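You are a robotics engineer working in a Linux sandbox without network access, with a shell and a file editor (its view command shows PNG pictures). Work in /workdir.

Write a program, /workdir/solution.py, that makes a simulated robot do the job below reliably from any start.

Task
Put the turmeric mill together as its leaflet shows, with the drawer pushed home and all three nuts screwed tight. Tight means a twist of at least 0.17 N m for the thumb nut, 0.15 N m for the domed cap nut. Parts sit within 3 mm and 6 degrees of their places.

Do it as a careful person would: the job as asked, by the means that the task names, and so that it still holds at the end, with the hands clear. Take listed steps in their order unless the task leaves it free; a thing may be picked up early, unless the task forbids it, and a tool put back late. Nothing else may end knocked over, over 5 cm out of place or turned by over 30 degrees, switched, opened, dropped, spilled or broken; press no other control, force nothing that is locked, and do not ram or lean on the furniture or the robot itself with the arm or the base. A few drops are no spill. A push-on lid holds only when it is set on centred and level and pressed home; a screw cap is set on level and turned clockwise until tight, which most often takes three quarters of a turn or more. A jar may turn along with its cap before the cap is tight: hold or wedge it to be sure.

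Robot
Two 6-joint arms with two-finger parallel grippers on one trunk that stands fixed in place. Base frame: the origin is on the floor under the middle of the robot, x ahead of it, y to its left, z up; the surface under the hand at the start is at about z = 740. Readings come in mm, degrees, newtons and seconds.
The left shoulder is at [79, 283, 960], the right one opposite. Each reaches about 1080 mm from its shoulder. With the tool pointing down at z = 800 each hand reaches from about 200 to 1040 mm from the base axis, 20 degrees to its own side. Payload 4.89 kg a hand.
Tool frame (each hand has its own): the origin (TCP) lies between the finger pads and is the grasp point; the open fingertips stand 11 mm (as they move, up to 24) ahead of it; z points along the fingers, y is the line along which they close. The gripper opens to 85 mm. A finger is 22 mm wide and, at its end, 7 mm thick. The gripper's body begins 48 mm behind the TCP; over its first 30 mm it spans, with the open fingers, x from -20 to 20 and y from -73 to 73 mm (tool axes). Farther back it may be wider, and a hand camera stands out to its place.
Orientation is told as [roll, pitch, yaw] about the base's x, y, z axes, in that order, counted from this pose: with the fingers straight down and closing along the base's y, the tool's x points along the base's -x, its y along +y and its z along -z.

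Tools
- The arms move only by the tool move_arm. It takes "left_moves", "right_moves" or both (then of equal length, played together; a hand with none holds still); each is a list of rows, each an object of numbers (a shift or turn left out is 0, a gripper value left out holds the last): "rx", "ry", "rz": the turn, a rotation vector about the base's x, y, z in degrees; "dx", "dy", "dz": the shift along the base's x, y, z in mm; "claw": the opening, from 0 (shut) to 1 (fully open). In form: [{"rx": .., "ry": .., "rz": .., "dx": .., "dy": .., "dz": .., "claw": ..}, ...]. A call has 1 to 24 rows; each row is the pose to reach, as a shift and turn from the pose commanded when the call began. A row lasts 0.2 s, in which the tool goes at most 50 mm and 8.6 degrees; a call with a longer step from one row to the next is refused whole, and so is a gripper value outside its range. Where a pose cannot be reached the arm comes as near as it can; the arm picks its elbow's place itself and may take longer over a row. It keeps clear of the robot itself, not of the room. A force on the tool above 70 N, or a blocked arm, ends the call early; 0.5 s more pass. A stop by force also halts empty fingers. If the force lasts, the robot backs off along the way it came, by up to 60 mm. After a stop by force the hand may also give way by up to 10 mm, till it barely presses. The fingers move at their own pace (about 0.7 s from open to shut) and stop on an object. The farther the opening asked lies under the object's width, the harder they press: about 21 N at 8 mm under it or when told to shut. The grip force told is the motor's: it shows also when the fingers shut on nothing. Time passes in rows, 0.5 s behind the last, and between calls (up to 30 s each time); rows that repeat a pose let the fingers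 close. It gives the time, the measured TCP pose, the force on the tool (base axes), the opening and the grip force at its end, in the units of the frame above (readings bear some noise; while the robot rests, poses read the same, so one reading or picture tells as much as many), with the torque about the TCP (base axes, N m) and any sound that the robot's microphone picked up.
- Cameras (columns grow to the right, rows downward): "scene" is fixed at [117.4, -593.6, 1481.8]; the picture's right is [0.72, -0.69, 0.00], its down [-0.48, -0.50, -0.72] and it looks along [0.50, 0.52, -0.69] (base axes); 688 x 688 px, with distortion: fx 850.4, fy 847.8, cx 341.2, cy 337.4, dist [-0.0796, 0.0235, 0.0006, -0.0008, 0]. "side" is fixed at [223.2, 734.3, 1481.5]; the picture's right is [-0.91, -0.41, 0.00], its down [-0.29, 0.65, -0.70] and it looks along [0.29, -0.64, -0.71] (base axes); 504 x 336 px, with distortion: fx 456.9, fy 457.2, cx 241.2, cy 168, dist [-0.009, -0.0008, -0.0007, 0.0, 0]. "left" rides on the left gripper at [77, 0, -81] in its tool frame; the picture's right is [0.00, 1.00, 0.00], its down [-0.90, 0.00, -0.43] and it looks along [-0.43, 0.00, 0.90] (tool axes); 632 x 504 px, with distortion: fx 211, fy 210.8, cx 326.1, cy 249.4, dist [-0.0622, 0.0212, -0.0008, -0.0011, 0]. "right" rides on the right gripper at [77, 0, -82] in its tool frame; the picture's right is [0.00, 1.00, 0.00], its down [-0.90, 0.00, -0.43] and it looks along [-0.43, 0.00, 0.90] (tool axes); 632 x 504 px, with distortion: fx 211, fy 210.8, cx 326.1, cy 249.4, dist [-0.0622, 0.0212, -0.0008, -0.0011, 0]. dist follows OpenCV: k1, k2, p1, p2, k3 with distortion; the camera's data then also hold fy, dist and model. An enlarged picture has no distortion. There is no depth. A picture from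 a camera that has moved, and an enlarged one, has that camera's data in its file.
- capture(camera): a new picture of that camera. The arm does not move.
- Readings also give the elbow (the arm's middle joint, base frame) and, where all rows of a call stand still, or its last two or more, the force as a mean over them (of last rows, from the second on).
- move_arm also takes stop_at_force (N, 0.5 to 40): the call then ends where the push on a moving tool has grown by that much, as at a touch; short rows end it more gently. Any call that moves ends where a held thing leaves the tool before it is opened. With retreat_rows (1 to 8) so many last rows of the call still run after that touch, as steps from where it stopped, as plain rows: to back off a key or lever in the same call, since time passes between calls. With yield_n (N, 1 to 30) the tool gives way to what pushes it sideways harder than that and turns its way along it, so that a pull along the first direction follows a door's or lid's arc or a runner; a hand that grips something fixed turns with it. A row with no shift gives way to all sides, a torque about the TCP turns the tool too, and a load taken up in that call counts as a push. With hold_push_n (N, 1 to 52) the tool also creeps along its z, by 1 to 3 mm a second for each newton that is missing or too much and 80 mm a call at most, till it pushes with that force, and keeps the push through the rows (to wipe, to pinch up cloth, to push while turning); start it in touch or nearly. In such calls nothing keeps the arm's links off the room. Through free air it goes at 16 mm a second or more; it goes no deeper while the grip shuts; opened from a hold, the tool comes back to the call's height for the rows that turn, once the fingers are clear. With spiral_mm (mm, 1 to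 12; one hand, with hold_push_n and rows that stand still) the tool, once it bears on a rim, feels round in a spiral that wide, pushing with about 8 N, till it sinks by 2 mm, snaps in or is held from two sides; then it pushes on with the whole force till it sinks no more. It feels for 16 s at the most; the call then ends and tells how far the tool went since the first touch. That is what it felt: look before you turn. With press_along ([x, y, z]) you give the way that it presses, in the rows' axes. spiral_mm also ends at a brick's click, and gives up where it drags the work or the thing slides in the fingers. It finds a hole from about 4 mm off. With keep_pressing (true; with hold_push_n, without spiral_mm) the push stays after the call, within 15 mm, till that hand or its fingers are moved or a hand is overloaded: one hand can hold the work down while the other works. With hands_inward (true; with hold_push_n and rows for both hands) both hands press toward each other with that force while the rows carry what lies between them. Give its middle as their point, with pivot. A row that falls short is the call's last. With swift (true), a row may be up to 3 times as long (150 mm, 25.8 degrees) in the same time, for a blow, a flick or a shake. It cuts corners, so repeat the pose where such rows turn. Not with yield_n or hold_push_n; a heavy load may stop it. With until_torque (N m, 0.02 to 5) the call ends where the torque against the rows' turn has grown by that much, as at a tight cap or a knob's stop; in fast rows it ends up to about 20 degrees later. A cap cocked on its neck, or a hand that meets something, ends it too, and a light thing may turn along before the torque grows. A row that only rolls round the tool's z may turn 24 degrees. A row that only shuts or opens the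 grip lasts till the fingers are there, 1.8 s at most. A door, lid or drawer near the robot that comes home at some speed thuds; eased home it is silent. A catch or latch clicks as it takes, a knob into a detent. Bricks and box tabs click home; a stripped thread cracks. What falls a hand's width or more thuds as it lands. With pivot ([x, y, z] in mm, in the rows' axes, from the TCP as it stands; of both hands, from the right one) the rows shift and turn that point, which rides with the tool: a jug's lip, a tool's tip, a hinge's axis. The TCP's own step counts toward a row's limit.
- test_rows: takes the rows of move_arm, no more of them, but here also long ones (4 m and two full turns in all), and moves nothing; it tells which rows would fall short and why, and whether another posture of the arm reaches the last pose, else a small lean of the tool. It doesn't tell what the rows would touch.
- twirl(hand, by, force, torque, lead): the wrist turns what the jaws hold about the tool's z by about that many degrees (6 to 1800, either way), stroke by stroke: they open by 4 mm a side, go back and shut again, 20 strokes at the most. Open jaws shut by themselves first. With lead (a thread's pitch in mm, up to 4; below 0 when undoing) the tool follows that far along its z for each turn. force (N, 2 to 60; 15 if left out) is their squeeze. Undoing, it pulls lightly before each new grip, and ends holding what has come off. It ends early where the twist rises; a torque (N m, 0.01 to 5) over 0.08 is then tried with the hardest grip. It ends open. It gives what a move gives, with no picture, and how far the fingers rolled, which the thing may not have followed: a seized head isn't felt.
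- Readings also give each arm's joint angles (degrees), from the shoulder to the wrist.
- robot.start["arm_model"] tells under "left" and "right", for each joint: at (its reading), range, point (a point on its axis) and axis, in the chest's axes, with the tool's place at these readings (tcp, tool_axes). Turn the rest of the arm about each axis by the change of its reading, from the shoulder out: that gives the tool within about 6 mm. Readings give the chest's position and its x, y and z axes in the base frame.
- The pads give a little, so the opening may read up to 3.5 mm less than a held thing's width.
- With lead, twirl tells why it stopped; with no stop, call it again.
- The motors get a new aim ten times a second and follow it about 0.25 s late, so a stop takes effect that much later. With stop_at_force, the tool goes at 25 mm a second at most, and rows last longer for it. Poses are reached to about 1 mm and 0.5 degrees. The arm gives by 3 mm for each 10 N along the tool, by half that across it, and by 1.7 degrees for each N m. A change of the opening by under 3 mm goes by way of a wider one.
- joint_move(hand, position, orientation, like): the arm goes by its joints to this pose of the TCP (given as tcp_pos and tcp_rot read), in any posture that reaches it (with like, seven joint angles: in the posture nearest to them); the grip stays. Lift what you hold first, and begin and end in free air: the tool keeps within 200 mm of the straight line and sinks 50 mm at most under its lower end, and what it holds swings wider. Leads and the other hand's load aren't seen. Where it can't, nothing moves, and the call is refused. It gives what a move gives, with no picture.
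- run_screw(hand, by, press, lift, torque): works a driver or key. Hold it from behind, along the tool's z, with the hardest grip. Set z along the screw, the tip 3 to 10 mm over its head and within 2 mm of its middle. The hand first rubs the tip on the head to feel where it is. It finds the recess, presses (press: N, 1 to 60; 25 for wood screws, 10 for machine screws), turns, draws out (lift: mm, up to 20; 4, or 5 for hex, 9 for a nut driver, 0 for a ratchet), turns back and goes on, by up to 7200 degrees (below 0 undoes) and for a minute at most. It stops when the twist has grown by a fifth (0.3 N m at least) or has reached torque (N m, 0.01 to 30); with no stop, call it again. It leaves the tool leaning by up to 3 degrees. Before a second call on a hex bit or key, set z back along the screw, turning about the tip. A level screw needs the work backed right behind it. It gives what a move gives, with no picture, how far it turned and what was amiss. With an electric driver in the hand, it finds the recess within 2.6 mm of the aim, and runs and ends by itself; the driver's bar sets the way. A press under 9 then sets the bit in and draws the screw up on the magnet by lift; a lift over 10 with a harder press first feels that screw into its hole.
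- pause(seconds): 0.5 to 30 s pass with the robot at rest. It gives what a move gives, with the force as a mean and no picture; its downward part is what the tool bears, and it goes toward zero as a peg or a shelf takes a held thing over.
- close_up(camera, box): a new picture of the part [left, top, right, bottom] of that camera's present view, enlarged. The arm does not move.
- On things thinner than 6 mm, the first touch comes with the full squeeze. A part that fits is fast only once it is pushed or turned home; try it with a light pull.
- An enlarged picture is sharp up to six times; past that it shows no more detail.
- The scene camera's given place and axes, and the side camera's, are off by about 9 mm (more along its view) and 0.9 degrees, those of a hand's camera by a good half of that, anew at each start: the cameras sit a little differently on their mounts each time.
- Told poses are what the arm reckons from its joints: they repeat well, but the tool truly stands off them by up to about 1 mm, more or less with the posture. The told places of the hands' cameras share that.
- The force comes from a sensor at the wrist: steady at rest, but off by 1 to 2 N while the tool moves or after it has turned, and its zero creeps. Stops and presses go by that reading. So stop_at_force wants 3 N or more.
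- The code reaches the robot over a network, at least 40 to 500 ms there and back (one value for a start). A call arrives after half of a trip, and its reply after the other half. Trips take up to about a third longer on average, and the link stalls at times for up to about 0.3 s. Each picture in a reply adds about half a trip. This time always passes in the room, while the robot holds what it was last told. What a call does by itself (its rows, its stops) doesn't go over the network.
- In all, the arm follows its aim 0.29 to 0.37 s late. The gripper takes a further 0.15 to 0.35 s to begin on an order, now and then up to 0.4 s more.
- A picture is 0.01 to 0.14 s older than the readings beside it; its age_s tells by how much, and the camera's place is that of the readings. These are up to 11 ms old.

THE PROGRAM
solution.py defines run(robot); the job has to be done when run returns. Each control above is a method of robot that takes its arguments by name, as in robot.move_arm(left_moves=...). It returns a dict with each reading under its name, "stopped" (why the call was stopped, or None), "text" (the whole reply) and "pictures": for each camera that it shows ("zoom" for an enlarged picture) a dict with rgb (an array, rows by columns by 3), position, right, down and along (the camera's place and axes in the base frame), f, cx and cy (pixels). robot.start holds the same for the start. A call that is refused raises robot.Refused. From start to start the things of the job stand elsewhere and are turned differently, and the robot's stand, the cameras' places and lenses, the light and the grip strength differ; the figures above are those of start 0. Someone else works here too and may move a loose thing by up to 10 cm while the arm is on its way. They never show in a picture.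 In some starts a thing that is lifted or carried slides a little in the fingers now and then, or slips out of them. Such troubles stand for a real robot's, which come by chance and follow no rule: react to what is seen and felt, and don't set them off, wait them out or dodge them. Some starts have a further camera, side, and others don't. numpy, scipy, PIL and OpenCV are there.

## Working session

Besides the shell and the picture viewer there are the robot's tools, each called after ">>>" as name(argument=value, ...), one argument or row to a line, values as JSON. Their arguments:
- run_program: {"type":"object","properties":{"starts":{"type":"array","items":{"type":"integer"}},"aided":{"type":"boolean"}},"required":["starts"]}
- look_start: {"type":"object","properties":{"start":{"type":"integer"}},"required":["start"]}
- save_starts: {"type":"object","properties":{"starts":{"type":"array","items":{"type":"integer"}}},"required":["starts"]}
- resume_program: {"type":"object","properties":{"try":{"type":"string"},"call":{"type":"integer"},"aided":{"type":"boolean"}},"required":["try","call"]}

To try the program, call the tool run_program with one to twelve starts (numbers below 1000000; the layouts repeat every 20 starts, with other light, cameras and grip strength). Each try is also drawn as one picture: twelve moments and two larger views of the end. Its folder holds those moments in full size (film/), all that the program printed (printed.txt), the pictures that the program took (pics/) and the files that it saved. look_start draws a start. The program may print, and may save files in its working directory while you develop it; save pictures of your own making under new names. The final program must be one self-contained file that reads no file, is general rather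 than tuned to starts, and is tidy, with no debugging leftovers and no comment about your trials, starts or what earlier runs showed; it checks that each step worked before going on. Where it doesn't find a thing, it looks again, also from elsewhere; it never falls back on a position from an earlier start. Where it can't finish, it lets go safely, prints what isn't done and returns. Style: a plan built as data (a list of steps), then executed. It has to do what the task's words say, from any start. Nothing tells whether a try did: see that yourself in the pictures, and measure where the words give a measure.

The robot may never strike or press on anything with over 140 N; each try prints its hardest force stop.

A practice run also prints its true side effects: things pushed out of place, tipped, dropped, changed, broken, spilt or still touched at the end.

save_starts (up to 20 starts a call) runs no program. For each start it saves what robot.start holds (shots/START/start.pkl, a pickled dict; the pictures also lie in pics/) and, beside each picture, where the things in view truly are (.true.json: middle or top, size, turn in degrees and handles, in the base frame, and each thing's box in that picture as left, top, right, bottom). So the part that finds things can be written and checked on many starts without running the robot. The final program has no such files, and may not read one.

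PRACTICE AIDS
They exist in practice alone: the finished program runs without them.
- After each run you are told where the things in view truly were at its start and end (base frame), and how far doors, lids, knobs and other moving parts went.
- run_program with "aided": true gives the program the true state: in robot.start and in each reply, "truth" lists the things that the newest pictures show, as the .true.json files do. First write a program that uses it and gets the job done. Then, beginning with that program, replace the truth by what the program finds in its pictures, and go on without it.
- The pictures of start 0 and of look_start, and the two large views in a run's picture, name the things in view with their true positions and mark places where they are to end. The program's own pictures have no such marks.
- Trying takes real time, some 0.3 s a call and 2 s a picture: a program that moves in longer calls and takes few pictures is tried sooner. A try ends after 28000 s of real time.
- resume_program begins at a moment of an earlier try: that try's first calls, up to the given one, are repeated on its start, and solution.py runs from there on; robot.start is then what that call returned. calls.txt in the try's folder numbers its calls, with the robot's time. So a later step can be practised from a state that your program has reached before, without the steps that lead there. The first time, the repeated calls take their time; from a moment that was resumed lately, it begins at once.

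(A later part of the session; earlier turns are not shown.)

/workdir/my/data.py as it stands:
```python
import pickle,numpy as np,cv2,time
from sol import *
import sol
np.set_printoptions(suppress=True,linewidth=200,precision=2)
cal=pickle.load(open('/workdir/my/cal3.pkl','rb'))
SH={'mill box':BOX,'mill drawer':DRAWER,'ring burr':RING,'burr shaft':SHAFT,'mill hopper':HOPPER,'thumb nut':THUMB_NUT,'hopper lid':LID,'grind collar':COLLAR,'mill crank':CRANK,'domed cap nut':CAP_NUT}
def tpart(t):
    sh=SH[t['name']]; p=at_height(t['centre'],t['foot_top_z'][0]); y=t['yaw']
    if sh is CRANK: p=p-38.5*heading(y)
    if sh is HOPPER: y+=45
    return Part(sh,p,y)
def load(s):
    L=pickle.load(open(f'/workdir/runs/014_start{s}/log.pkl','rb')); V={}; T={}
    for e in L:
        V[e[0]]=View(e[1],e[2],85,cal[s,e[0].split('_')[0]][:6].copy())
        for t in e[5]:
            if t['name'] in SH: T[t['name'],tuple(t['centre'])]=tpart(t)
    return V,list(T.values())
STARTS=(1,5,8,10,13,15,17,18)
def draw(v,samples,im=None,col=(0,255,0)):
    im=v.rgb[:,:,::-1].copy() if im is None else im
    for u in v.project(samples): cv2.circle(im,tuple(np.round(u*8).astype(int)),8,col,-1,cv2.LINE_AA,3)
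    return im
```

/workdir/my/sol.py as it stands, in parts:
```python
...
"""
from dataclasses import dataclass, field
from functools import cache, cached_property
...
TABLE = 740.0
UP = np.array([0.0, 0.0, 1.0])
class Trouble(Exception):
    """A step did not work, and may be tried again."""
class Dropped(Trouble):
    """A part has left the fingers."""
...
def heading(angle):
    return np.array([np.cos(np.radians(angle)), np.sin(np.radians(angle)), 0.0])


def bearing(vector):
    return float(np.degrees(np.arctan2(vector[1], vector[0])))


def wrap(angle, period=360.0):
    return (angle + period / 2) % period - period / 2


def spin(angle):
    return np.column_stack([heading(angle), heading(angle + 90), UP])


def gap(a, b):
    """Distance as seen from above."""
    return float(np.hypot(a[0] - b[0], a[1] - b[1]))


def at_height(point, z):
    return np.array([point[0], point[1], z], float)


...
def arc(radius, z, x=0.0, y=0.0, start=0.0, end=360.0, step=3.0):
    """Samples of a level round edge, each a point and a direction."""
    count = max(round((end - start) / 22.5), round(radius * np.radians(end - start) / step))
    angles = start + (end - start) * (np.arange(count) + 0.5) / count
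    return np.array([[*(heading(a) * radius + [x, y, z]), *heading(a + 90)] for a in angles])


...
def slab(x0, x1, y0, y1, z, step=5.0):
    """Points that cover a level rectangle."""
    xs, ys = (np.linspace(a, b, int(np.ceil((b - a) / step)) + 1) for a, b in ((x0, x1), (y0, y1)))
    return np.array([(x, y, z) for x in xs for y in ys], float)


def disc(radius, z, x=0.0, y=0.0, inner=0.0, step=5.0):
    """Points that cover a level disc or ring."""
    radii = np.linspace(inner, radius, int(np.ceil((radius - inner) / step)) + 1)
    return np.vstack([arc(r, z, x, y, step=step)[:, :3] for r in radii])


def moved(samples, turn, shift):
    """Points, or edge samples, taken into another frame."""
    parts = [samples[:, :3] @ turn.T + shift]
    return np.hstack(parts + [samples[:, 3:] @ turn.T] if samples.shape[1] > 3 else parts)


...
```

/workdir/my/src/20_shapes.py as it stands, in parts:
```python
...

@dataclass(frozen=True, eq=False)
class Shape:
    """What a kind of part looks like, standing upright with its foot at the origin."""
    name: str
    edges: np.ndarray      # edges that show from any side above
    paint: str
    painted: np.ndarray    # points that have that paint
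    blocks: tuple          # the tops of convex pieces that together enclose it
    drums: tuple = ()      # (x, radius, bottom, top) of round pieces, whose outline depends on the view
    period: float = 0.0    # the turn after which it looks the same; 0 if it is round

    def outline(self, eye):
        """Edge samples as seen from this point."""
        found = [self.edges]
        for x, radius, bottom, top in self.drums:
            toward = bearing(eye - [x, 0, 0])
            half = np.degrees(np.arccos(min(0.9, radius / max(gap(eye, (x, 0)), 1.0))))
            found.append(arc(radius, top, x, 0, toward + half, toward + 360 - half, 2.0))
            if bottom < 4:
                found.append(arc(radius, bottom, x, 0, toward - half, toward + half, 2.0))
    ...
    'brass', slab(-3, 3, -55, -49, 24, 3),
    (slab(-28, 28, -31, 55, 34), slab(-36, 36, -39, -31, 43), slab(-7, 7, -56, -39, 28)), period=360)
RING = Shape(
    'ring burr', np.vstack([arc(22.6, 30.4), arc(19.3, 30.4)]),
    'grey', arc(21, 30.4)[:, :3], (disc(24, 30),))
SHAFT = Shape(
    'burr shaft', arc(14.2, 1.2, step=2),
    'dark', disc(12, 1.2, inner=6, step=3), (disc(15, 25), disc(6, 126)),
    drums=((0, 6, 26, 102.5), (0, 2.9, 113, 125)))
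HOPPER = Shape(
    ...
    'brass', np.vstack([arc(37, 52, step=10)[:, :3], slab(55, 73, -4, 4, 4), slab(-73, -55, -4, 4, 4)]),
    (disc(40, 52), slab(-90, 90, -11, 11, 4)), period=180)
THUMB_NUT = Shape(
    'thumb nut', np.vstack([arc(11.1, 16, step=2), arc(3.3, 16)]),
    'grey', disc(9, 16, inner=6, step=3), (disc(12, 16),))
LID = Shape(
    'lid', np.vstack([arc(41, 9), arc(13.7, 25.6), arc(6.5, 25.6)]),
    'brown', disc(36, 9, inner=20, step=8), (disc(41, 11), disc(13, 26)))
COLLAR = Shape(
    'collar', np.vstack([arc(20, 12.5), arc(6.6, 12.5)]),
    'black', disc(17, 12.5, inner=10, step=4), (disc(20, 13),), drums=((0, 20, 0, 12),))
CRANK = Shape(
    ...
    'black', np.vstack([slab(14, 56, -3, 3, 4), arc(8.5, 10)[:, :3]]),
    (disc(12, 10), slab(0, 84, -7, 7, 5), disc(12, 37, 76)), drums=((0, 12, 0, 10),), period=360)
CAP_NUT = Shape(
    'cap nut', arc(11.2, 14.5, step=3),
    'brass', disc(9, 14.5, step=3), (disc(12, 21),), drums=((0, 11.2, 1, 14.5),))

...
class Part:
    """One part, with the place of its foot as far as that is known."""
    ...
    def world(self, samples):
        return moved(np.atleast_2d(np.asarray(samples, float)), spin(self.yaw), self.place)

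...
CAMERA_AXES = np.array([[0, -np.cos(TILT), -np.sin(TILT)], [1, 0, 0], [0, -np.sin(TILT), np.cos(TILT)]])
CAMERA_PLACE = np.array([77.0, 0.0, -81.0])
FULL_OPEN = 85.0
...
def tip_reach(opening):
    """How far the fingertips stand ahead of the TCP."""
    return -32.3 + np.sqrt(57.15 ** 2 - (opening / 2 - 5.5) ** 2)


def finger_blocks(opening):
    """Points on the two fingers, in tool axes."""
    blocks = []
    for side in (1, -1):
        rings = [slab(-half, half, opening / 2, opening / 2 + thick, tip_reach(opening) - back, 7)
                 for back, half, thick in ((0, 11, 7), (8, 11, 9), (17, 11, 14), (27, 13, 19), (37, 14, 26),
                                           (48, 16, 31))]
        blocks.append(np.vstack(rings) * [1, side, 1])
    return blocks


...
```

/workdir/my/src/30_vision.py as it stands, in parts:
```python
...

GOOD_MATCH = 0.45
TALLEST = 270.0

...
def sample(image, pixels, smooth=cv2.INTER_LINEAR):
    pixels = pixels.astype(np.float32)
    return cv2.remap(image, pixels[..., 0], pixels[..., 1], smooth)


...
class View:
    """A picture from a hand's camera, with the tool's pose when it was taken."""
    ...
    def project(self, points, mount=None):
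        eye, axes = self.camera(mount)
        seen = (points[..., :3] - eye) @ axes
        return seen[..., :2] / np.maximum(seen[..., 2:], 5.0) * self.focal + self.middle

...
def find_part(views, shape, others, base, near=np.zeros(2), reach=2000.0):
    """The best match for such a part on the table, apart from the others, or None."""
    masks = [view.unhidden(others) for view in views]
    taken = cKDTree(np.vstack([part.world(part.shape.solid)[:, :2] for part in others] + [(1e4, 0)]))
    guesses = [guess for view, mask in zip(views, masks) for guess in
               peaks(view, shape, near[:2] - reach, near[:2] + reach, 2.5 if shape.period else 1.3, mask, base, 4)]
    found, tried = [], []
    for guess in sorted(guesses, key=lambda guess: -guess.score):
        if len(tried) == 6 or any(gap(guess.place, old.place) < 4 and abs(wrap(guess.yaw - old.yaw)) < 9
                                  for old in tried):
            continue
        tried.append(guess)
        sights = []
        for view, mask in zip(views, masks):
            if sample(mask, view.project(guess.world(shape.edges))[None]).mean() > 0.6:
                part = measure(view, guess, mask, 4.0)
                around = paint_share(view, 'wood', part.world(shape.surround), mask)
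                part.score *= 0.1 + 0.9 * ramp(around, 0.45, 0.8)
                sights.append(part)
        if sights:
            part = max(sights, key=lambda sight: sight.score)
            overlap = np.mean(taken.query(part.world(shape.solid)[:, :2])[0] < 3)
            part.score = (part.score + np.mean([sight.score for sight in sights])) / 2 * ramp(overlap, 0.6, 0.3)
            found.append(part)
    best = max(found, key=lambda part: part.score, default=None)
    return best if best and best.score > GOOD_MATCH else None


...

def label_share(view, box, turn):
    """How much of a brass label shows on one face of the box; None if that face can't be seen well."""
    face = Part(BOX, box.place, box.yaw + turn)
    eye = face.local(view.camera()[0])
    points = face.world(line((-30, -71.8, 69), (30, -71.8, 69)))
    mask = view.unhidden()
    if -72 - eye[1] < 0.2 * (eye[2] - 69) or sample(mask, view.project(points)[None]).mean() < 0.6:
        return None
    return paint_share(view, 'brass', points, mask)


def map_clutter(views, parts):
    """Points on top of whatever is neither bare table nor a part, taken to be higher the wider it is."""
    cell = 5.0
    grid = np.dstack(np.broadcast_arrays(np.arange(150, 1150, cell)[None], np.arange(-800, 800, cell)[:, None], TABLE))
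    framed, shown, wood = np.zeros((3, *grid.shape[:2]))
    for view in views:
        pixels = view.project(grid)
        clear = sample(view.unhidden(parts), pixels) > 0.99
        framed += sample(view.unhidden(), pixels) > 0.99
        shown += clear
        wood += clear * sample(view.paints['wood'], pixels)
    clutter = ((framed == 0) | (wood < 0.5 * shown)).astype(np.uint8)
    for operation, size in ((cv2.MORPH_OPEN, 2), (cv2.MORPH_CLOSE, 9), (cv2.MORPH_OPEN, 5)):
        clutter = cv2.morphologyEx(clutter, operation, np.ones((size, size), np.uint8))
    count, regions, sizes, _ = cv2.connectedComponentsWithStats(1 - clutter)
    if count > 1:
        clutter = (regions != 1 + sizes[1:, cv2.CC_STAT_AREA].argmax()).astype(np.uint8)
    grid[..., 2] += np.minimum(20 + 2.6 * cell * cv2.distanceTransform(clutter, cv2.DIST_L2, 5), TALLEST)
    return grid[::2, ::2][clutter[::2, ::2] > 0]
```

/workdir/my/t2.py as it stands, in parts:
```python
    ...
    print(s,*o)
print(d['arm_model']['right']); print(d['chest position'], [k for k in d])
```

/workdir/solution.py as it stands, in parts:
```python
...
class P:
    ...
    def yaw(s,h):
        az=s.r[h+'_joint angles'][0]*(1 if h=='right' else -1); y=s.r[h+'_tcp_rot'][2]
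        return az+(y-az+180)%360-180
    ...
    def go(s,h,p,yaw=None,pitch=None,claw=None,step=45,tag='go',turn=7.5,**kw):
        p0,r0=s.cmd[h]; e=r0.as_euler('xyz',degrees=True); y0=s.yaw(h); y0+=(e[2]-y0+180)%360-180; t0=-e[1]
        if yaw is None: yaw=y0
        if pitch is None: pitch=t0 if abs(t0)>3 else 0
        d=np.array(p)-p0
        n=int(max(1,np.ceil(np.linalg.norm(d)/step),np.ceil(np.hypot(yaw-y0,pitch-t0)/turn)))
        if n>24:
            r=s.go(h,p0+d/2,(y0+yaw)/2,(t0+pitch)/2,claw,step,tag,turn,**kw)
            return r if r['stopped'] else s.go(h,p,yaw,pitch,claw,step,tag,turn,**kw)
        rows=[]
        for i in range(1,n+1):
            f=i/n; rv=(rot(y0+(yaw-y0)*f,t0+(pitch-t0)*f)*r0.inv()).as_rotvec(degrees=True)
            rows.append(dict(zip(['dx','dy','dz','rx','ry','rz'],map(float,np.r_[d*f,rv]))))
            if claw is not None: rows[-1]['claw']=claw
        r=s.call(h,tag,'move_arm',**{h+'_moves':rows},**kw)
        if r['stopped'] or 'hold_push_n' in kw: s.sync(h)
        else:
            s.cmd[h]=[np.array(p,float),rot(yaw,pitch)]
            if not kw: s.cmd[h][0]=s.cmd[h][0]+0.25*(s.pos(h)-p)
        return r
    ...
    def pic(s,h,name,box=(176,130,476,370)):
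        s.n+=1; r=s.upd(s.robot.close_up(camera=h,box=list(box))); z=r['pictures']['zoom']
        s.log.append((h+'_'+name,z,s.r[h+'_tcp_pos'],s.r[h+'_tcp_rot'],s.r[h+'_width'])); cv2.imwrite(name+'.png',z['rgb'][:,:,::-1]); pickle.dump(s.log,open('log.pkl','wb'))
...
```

```bash
cd /workdir/my
python3 - <<'E'
p='src/20_shapes.py'; s=open(p).read()
s=s.replace('''@dataclass(frozen=True, eq=False)
class Shape:''','''@dataclass(frozen=True)
class Grip:
    """How the fingers take a part."""
    spot: tuple            # where the TCP goes, in the part's frame
    width: float
    opening: float
    turns: tuple = tuple(range(0, 360, 10))    # the hand's possible yaws, counted from the part's
    pitch: float = 0.0


@dataclass(frozen=True, eq=False)
class Shape:''')
s=s.replace("""    drums: tuple = ()      #""","""    grip: Grip = None
    drums: tuple = ()      #""")
s=s.replace("""    period: float = 0.0    # the turn after which it looks the same; 0 if it is round
""","""    period: float = 0.0    # the turn after which it looks the same; 0 if it is round
    match: float = 0.4     # the least score at which it counts as seen
""")
s=s.replace("slab(-7, 7, -56, -39, 28)), period=360)","slab(-7, 7, -56, -39, 28)),\n    Grip((0, -35, 36), 71.4, 85, (90, 270)), period=360, match=0.33)")
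s=s.replace("(disc(24, 30),))","(disc(24, 30),), Grip((0, 0, 41.5), 47, 66))")
s=s.replace("""(disc(15, 25), disc(6, 126)),
    drums=((0, 6, 26, 102.5), (0, 2.9, 113, 125)))""","""(disc(15, 25), disc(6, 126)), Grip((0, 0, 97), 11.5, 40),
    drums=((0, 6, 26, 102.5), (0, 2.9, 113, 125)), match=0.33)""")
s=s.replace("slab(-90, 90, -11, 11, 4)), period=180)","slab(-90, 90, -11, 11, 4)),\n    Grip((0, 0, 48.6), 79.3, 85, (*range(-50, 51, 10), *range(130, 231, 10)), -30), period=180)")
s=s.replace("(disc(12, 16),))","(disc(12, 16),), Grip((0, 0, 29), 23.3, 40), match=0.65)")
s=s.replace("(disc(41, 11), disc(13, 26)))","(disc(41, 11), disc(14, 26)), Grip((0, 0, 38), 27.5, 45))")
s=s.replace("(disc(20, 13),), drums=((0, 20, 0, 12),))","(disc(20, 13),), Grip((0, 0, 25.5), 39.5, 56),\n    drums=((0, 20, 0, 12),), match=0.5)")
s=s.replace("disc(12, 37, 76)), drums=((0, 12, 0, 10),), period=360)","disc(12, 37, 76)), Grip((24, 0, 26.3), 14, 32, (0, 180)),\n    drums=((0, 12, 0, 10),), period=360, match=0.45)")
s=s.replace("(disc(12, 21),), drums=((0, 11.2, 1, 14.5),))","(disc(12, 21),), Grip((0, 0, 28), 23.3, 40), drums=((0, 11.2, 1, 14.5),))")
a=s.index("def finger_blocks(")
s=s[:a]+'''def gripper_blocks(opening):
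    """Points on each finger and on the palm, in tool axes."""
    rings = [slab(-half, half, opening / 2, opening / 2 + thick, tip_reach(opening) - back, 7)
             for back, half, thick in ((0, 11, 7), (8, 11, 9), (17, 11, 14), (27, 13, 19), (37, 14, 26), (48, 16, 31))]
    span = max(48.0, opening / 2 + 31)
    palm = [slab(-20, 20, -span, span, z, 12) for z in (-48, -64)] + [arc(38, -68, step=12)[:, :3]]
    return [np.vstack(rings), np.vstack(rings) * [1, -1, 1], np.vstack(palm)]


@cache
def hand_points(opening):
    """Points on the gripper, the camera and the wrist, in tool axes."""
    wrist = [arc(45, z, step=14)[:, :3] for z in (-80, -105, -135, -165, -195)]
    camera = [slab(50, 102, -26, 26, z, 13) for z in (-70, -95)]
    return np.vstack(gripper_blocks(opening) + wrist + camera)


'''
open(p,'w').write(s)
p='src/30_vision.py'; s=open(p).read()
s=s.replace("finger_blocks(","gripper_blocks(").replace("GOOD_MATCH = 0.45\n","").replace("best.score > GOOD_MATCH","best.score > shape.match")
a=s.index("def label_share("); b=s.index("def map_clutter(")
s=s[:a]+'''def label_contrast(view, box):
    """How much brighter the place of the brass label is than the wood on either side of it."""
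    def brightness(x0, x1):
        pixels = view.project(box.world(slab(x0, x1, -71.8, -71.8, 0, 2) + 69 * UP))
        return np.log(np.percentile(sample(view.rgb[..., 1], pixels[None]), 70) + 8.0)

    return float(min(brightness(-32, 0), brightness(0, 32)) - max(brightness(-64, -42), brightness(42, 64)))


'''+s[b:]
open(p,'w').write(s)
p='src/10_head.py'; s=open(p).read(); s=s.replace("import dataclass, field","import dataclass, replace"); open(p,'w').write(s)
E
cat > src/40_arm.py <<'E'
# ---------------------------------------------------------------- the arms

FAST, GENTLE, CAREFUL = 45.0, 5.0, 2.0    # mm to a row
ARM_SPAN = 817.0
WRIST_TWIST = 166.0
MOST_ROWS = 24


@dataclass(frozen=True)
class Pose:
    """A pose of a hand. Its camera trails the heading yaw; a positive pitch points the fingers that way."""
    place: np.ndarray
    yaw: float
    pitch: float = 0.0

    @cached_property
    def turn(self):
        return Rotation.from_euler('xyz', [0, -self.pitch, self.yaw], degrees=True)

    @cached_property
    def tool(self):
        return self.turn.as_matrix() * [-1, 1, -1]

    def shifted(self, shift):
        return replace(self, place=self.place + shift)

    def at(self, z):
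        return replace(self, place=at_height(self.place, z))

    def steps_to(self, goal, step):
        count = int(max(np.linalg.norm(goal.place - self.place) / step,
                        np.hypot(goal.yaw - self.yaw, goal.pitch - self.pitch) / 7.8)) + 1
        return [Pose(self.place + (goal.place - self.place) * share, self.yaw + (goal.yaw - self.yaw) * share,
                     self.pitch + (goal.pitch - self.pitch) * share) for share in np.arange(1, count + 1) / count]


@dataclass
class Hold:
    """A part in the fingers: its foot from the TCP (in axes that turn with the hand's yaw) and its yaw from the hand's."""
    part: Part
    offset: np.ndarray
    turn: float

    @classmethod
    def of(cls, part, pose):
        return cls(part, (part.place - pose.place) @ spin(pose.yaw), part.yaw - pose.yaw)

    def part_at(self, pose):
        return Part(self.part.shape, pose.place + spin(pose.yaw) @ self.offset, pose.yaw + self.turn)

    def pose_for(self, place, yaw):
        return Pose(place - spin(yaw) @ self.offset, yaw, self.part.shape.grip.pitch)


class Arm:
    """One arm with its gripper and camera. Keeps track of the pose that it was last told to take."""

    def __init__(self, robot, name, readings):
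        self.robot, self.name, self.readings = robot, name, readings
        self.side = 1 if name == 'left' else -1
        self.shoulder = np.array(readings['chest position']) + robot.start['arm_model'][name]['point'][0]
        self.mount, self.table = np.zeros(6), TABLE
        self.hold, self.opening, self.parked, self.busy = None, FULL_OPEN, False, False
        self.lens = robot.start['pictures'][name]
        self.aim, self.turn = None, None
        self.adopt_pose()

    def read(self, what):
        return np.array(self.readings[f'{self.name}_{what}'], float)

    def call(self, control, **arguments):
        try:
            reply = getattr(self.robot, control)(**arguments)
        except self.robot.Refused as refusal:
            raise Trouble(f'the robot refused {control}: {refusal}') from refusal
        self.readings.update(reply)
        return reply

    def measured_turn(self):
        return Rotation.from_euler('xyz', self.read('tcp_rot'), degrees=True)

    def measured(self):
        """The pose that the arm reads, with the yaw counted through whole turns as the wrist stands."""
        _, pitch, yaw = self.read('tcp_rot')
        joints = self.read('joint angles')
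        rough = self.side * (joints[-1] - joints[0])
        return Pose(self.read('tcp_pos'), rough + wrap(yaw - rough), -pitch)

    def adopt_pose(self):
        self.aim, self.turn = self.measured(), self.measured_turn()

    def posture(self, pose):
        """How much stretch the arm has left in this pose, its bearing, and how far its wrist is twisted."""
        wrist = pose.place - 242 * pose.tool[:, 2] - self.shoulder
        azimuth = bearing(wrist) + self.side * np.degrees(np.arcsin(134 / max(np.hypot(*wrist[:2]), 135)))
        across = heading(azimuth + 90)
        outward = np.cross(pose.tool[:, 2], across)
        outward /= np.linalg.norm(outward)
        span = np.linalg.norm(wrist - 100 * outward + self.side * 134 * across)
        twist = bearing(-pose.tool[:, 0] @ np.column_stack([outward, np.cross(outward, pose.tool[:, 2])]))
        return ARM_SPAN - span, azimuth, twist

    def reaches(self, pose):
        stretch, _, twist = self.posture(pose)
        return 8 < stretch < 560 and abs(twist) < WRIST_TWIST and self.side * pose.place[1] > -240

    def unwound(self, pose):
        """The same pose, with the yaw counted as the wrist has to take it."""
        _, azimuth, twist = self.posture(pose)
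        return replace(pose, yaw=azimuth + twist + wrap(pose.yaw - azimuth - twist))

    def within_reach(self, pose):
        inward = heading(bearing(self.shoulder - pose.place))
        while self.posture(pose)[0] < 5 and gap(pose.place, self.shoulder) > 400:
            pose = pose.shifted(3 * inward)
        return pose

    def body(self, pose, opening=None):
        """Points on the hand in this pose, and under what it holds."""
        points = moved(hand_points(round(self.opening if opening is None else opening)), pose.tool, pose.place)
        if self.hold is None:
            return points
        return np.vstack([points, self.hold.part_at(pose).world(self.hold.part.shape.solid * [1, 1, 0])])

    def rows(self, poses, opening=None):
        grip = {} if opening is None else {'claw': opening / FULL_OPEN}
        steps = [np.r_[pose.place - self.aim.place, (pose.turn * self.turn.inv()).as_rotvec(degrees=True)]
                 for pose in poses]
        return [dict(zip(('dx', 'dy', 'dz', 'rx', 'ry', 'rz'), map(float, step)), **grip) for step in steps]

    def arrive(self, pose, free):
        """Notes the new aim. In free air the readings wear away what the bookkeeping has got wrong."""
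        share = 0.3 if free else 0.0
        error = (self.measured_turn() * pose.turn.inv()).as_rotvec()
        miss = self.read('tcp_pos') - pose.place
        if np.linalg.norm(miss) > 12 or np.degrees(np.linalg.norm(error)) > 5:
            self.adopt_pose()
            raise Trouble(f'the {self.name} arm fell short')
        self.aim, self.turn = pose.shifted(share * miss), Rotation.from_rotvec(share * error) * pose.turn

    def halted(self, goal):
        """Notes where a stop has left the aim, which is on the way to the goal unless the hand gave way."""
        now = self.measured()
        way = (goal.place - self.aim.place) / (np.linalg.norm(goal.place - self.aim.place) + 1e-9)
        on_way = self.aim.place + way * ((now.place - self.aim.place) @ way)
        if np.linalg.norm(now.place - on_way) < 1.2 and abs(goal.yaw - self.aim.yaw) + abs(goal.pitch - self.aim.pitch) < 0.5:
            self.aim = replace(self.aim, place=on_way)
        else:
            self.adopt_pose()

    def check_hold(self):
        if self.hold and self.read('width') < self.hold.part.shape.grip.width - 7:
            part, lost = self.hold.part, self.hold.part_at(self.measured())
            part.place, part.yaw, self.hold = at_height(lost.place, self.table), lost.yaw, None
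            raise Dropped(f'the {part.shape.name} has slipped out of the fingers')

    def move(self, *goals, step=FAST, opening=None, feel=None):
        """Goes through the goals in straight lines. With feel it stops at that force, and tells whether it did."""
        poses = [self.aim]
        for goal in goals:
            poses += poses[-1].steps_to(goal, step) + [goal] * (step == FAST)
        poses = [self.within_reach(pose) for pose in poses[1:]]
        guard = {} if feel is None else {'stop_at_force': feel}
        self.parked = False
        self.opening = self.opening if opening is None else opening
        for first in range(0, len(poses), MOST_ROWS):
            batch = poses[first:first + MOST_ROWS]
            stopped = self.call('move_arm', **{f'{self.name}_moves': self.rows(batch, opening)}, **guard)['stopped']
            if stopped:
                self.halted(batch[-1])
            else:
                self.arrive(batch[-1], free=step == FAST and first + MOST_ROWS >= len(poses))
            self.check_hold()
            if stopped and feel is None:
                raise Trouble(f'the {self.name} arm was stopped: {stopped}')
            if stopped:
                return True
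        return False

    def open(self, opening):
        self.hold, self.opening = None, opening
        self.call('move_arm', **{f'{self.name}_moves': [{'claw': opening / FULL_OPEN}]})

    def shut(self):
        self.call('move_arm', **{f'{self.name}_moves': [{'claw': 0.0}]})
        self.opening = float(self.read('width'))
        return self.opening

    def roll(self, yaw, opening, step=23.5, torque=None):
        """Sets the fingers, then turns the upright hand to this yaw. Tells whether the torque stopped it."""
        angle = yaw - self.aim.yaw
        count = int(abs(angle) / step) + 1
        rows = [{'claw': opening / FULL_OPEN}] + [{'rz': float(angle * k / count)} for k in range(1, count + 1)]
        guard = {} if torque is None else {'until_torque': torque}
        stopped = self.call('move_arm', **{f'{self.name}_moves': rows}, **guard)['stopped']
        self.hold, self.opening = None, float(self.read('width'))
        turned = self.measured().yaw - self.aim.yaw if stopped or torque is None else angle
        self.turn = Rotation.from_euler('z', turned, degrees=True) * self.turn
        self.aim = replace(self.aim, yaw=self.aim.yaw + turned)
        if stopped and (torque is None or 'torque' not in stopped):
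            self.adopt_pose()
            raise Trouble(f'the {self.name} hand was stopped: {stopped}')
        return bool(stopped)

    def view(self, window):
        picture = self.call('close_up', camera=self.name, box=[int(edge) for edge in window])['pictures']['zoom']
        return View(picture, self.read('tcp_pos'), float(self.read('width')), self.mount)

    def look_at(self, points):
        """A picture, enlarged so far that it just holds these points."""
        pose = self.measured()
        seen = (points - pose.place - pose.tool @ (CAMERA_PLACE + self.mount[:3])) @ pose.tool @ CAMERA_AXES
        size = np.array(self.lens['rgb'].shape[1::-1])
        pixels = seen[:, :2] / np.maximum(seen[:, 2:], 5) * self.lens['f'] + [self.lens['cx'], self.lens['cy']]
        low, high = np.clip(pixels.min(0) - 8, 0, size), np.clip(pixels.max(0) + 8, 0, size)
        span = size * np.clip(((high - low) / size).max(), 0.2, 0.9)
        corner = np.clip((low + high - span) / 2, 0, size - span)
        return self.view([*corner, *(corner + span)])


def move_both(goals, opening=None):
    """Moves several arms at once through free air, each straight to its goal."""
    count = max(len(arm.aim.steps_to(goal, FAST)) for arm, goal in goals.items())
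    starts = {arm: arm.aim for arm in goals}
    for first in range(0, count + 1, MOST_ROWS):
        shares = np.minimum(np.arange(first + 1, min(first + MOST_ROWS, count + 1) + 1) / count, 1)
        paths = {arm: [starts[arm].toward(goal, share) for share in shares] for arm, goal in goals.items()}
        rows = {f'{arm.name}_moves': arm.rows(path, opening) for arm, path in paths.items()}
        stopped = next(iter(goals)).call('move_arm', **rows)['stopped']
        for arm, path in paths.items():
            arm.parked, arm.opening = False, arm.opening if opening is None else opening
            arm.adopt_pose() if stopped else arm.arrive(path[-1], free=shares[-1] == 1)
        if stopped:
            raise Trouble(f'the arms were stopped: {stopped}')


E
python3 - <<'E'
p='/workdir/my/src/40_arm.py'; s=open(p).read()
a=s.index("    def steps_to("); b=s.index("@dataclass\nclass Hold")
s=s[:a]+'''    def toward(self, goal, share):
        return Pose(self.place + (goal.place - self.place) * share, self.yaw + (goal.yaw - self.yaw) * share,
                    self.pitch + (goal.pitch - self.pitch) * share)

    def angle_to(self, goal):
        return float(np.hypot(goal.yaw - self.yaw, goal.pitch - self.pitch))

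    def steps_to(self, goal, step):
        count = int(max(np.linalg.norm(goal.place - self.place) / step, self.angle_to(goal) / 7.8)) + 1
        return [self.toward(goal, (k + 1) / count) for k in range(count)]


'''+s[b:]
s=s.replace("abs(goal.yaw - self.aim.yaw) + abs(goal.pitch - self.aim.pitch) < 0.5","self.aim.angle_to(goal) < 0.7")
open(p,'w').write(s)
E
python3 - <<'E'
import pickle,numpy as np
for s in (0,3):
    st=pickle.load(open(f'/workdir/shots/{s}/start.pkl','rb'))
    print([k for k in st]); print(st['chest position'],st['left_joint angles'],st['right_joint angles'],st['left_tcp_rot'],st['right_tcp_rot'],{k:(v if k!='rgb' else v.shape) for k,v in st['pictures']['left'].items()})
E
grep -h "^\[" /workdir/runs/012_start0/printed.txt | head -3; grep -h "torque" /workdir/runs/013_start0/printed.txt | head -3 | cut -c1-330
```

```text
['stopped', 'text', 'clock', 'left_tcp_pos', 'left_tcp_rot', 'left_contact_force', 'left_ft_torque', 'left_width', 'left_gripper_force', 'left_joint angles', 'left_elbow', 'right_tcp_pos', 'right_tcp_rot', 'right_contact_force', 'right_ft_torque', 'right_width', 'right_gripper_force', 'right_joint angles', 'right_elbow', 'chest position', 'chest axes', 'pictures', 'arm_model']
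[-0.2, -0.2, 960.0] [-8.0, 13.6, 0.0, 90.4, 103.8, 90.0, -7.9] [13.5, 4.6, 0.0, 94.8, 99.5, 90.1, 13.6] [0.0, 0.1, 0.0] [0.0, 0.0, 0.0] {'position': array([ 576.5,  367.8, 1118.5]), 'right': array([-8.0e-04,  1.0e+00, -1.1e-03]), 'down': array([0.9028, 0.0012, 0.4299]), 'along': array([ 4.299e-01, -7.000e-04, -9.028e-01]), 'f': 211.0, 'cx': 326.1, 'cy': 249.4, 'fy': 210.8, 'dist': array([-0.0622,  0.0212, -0.0008, -0.0011,  0.    ]), 'model': 'radial', 'age_s': 0.035, 'rgb': (504, 632, 3)}
['stopped', 'text', 'clock', 'left_tcp_pos', 'left_tcp_rot', 'left_contact_force', 'left_ft_torque', 'left_width', 'left_gripper_force', 'left_joint angles', 'left_elbow', 'right_tcp_pos', 'right_tcp_rot', 'right_contact_force', 'right_ft_torque', 'right_width', 'right_gripper_force', 'right_joint angles', 'right_elbow', 'chest position', 'chest axes', 'pictures', 'arm_model']
[0.1, -0.0, 960.0] [17.4, 9.6, 0.0, 94.4, 104.0, 90.0, 17.4] [-11.6, -6.1, 0.0, 104.0, 98.0, 90.0, -11.4] [0.0, 0.0, 0.1] [0.0, -0.1, -0.2] {'position': array([ 468.8,  127.2, 1123.6]), 'right': array([-1.8e-03,  1.0e+00,  7.0e-04]), 'down': array([0.9026, 0.0013, 0.4305]), 'along': array([ 0.4305,  0.0014, -0.9026]), 'f': 211.0, 'cx': 326.1, 'cy': 249.4, 'fy': 210.8, 'dist': array([-0.0622,  0.0212, -0.0008, -0.0011,  0.    ]), 'model': 'radial', 'age_s': 0.019, 'rgb': (504, 632, 3)}
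[0.5, 21.6, 0.0, 118.3, 141.0, 29.9, -88.8] [216.0, 411.9, 1355.0]
[0.0, 0.7, -0.1] [0.01, -0.01, 0.0]
[-0.2, 0.7, -0.1] [0.01, -0.02, 0.0]
138 fwd r 672.0 [617.8, -80.4, 852.1] [0.2, 0.0, 107.9] F [0.1, 1.4, -1.1] T [-0.09, -0.02, -0.19] w 22.9 20.7 STOP ['stopped in row 4 (right hand): the torque grew by the amount asked']
stopped in row 4 (right hand): the torque grew by the amount asked; the commanded pose is now the measured one
143 go r 678.8 [617.9, -80.2, 852.4] [0.2, 0.0, 171.8] F [-0.2, 0.6, 0.7] T [-0.07, -0.02, 0.01] w 23.1 21.1 STOP ['stopped in row 3 (right hand): the torque grew by the amount asked']
```

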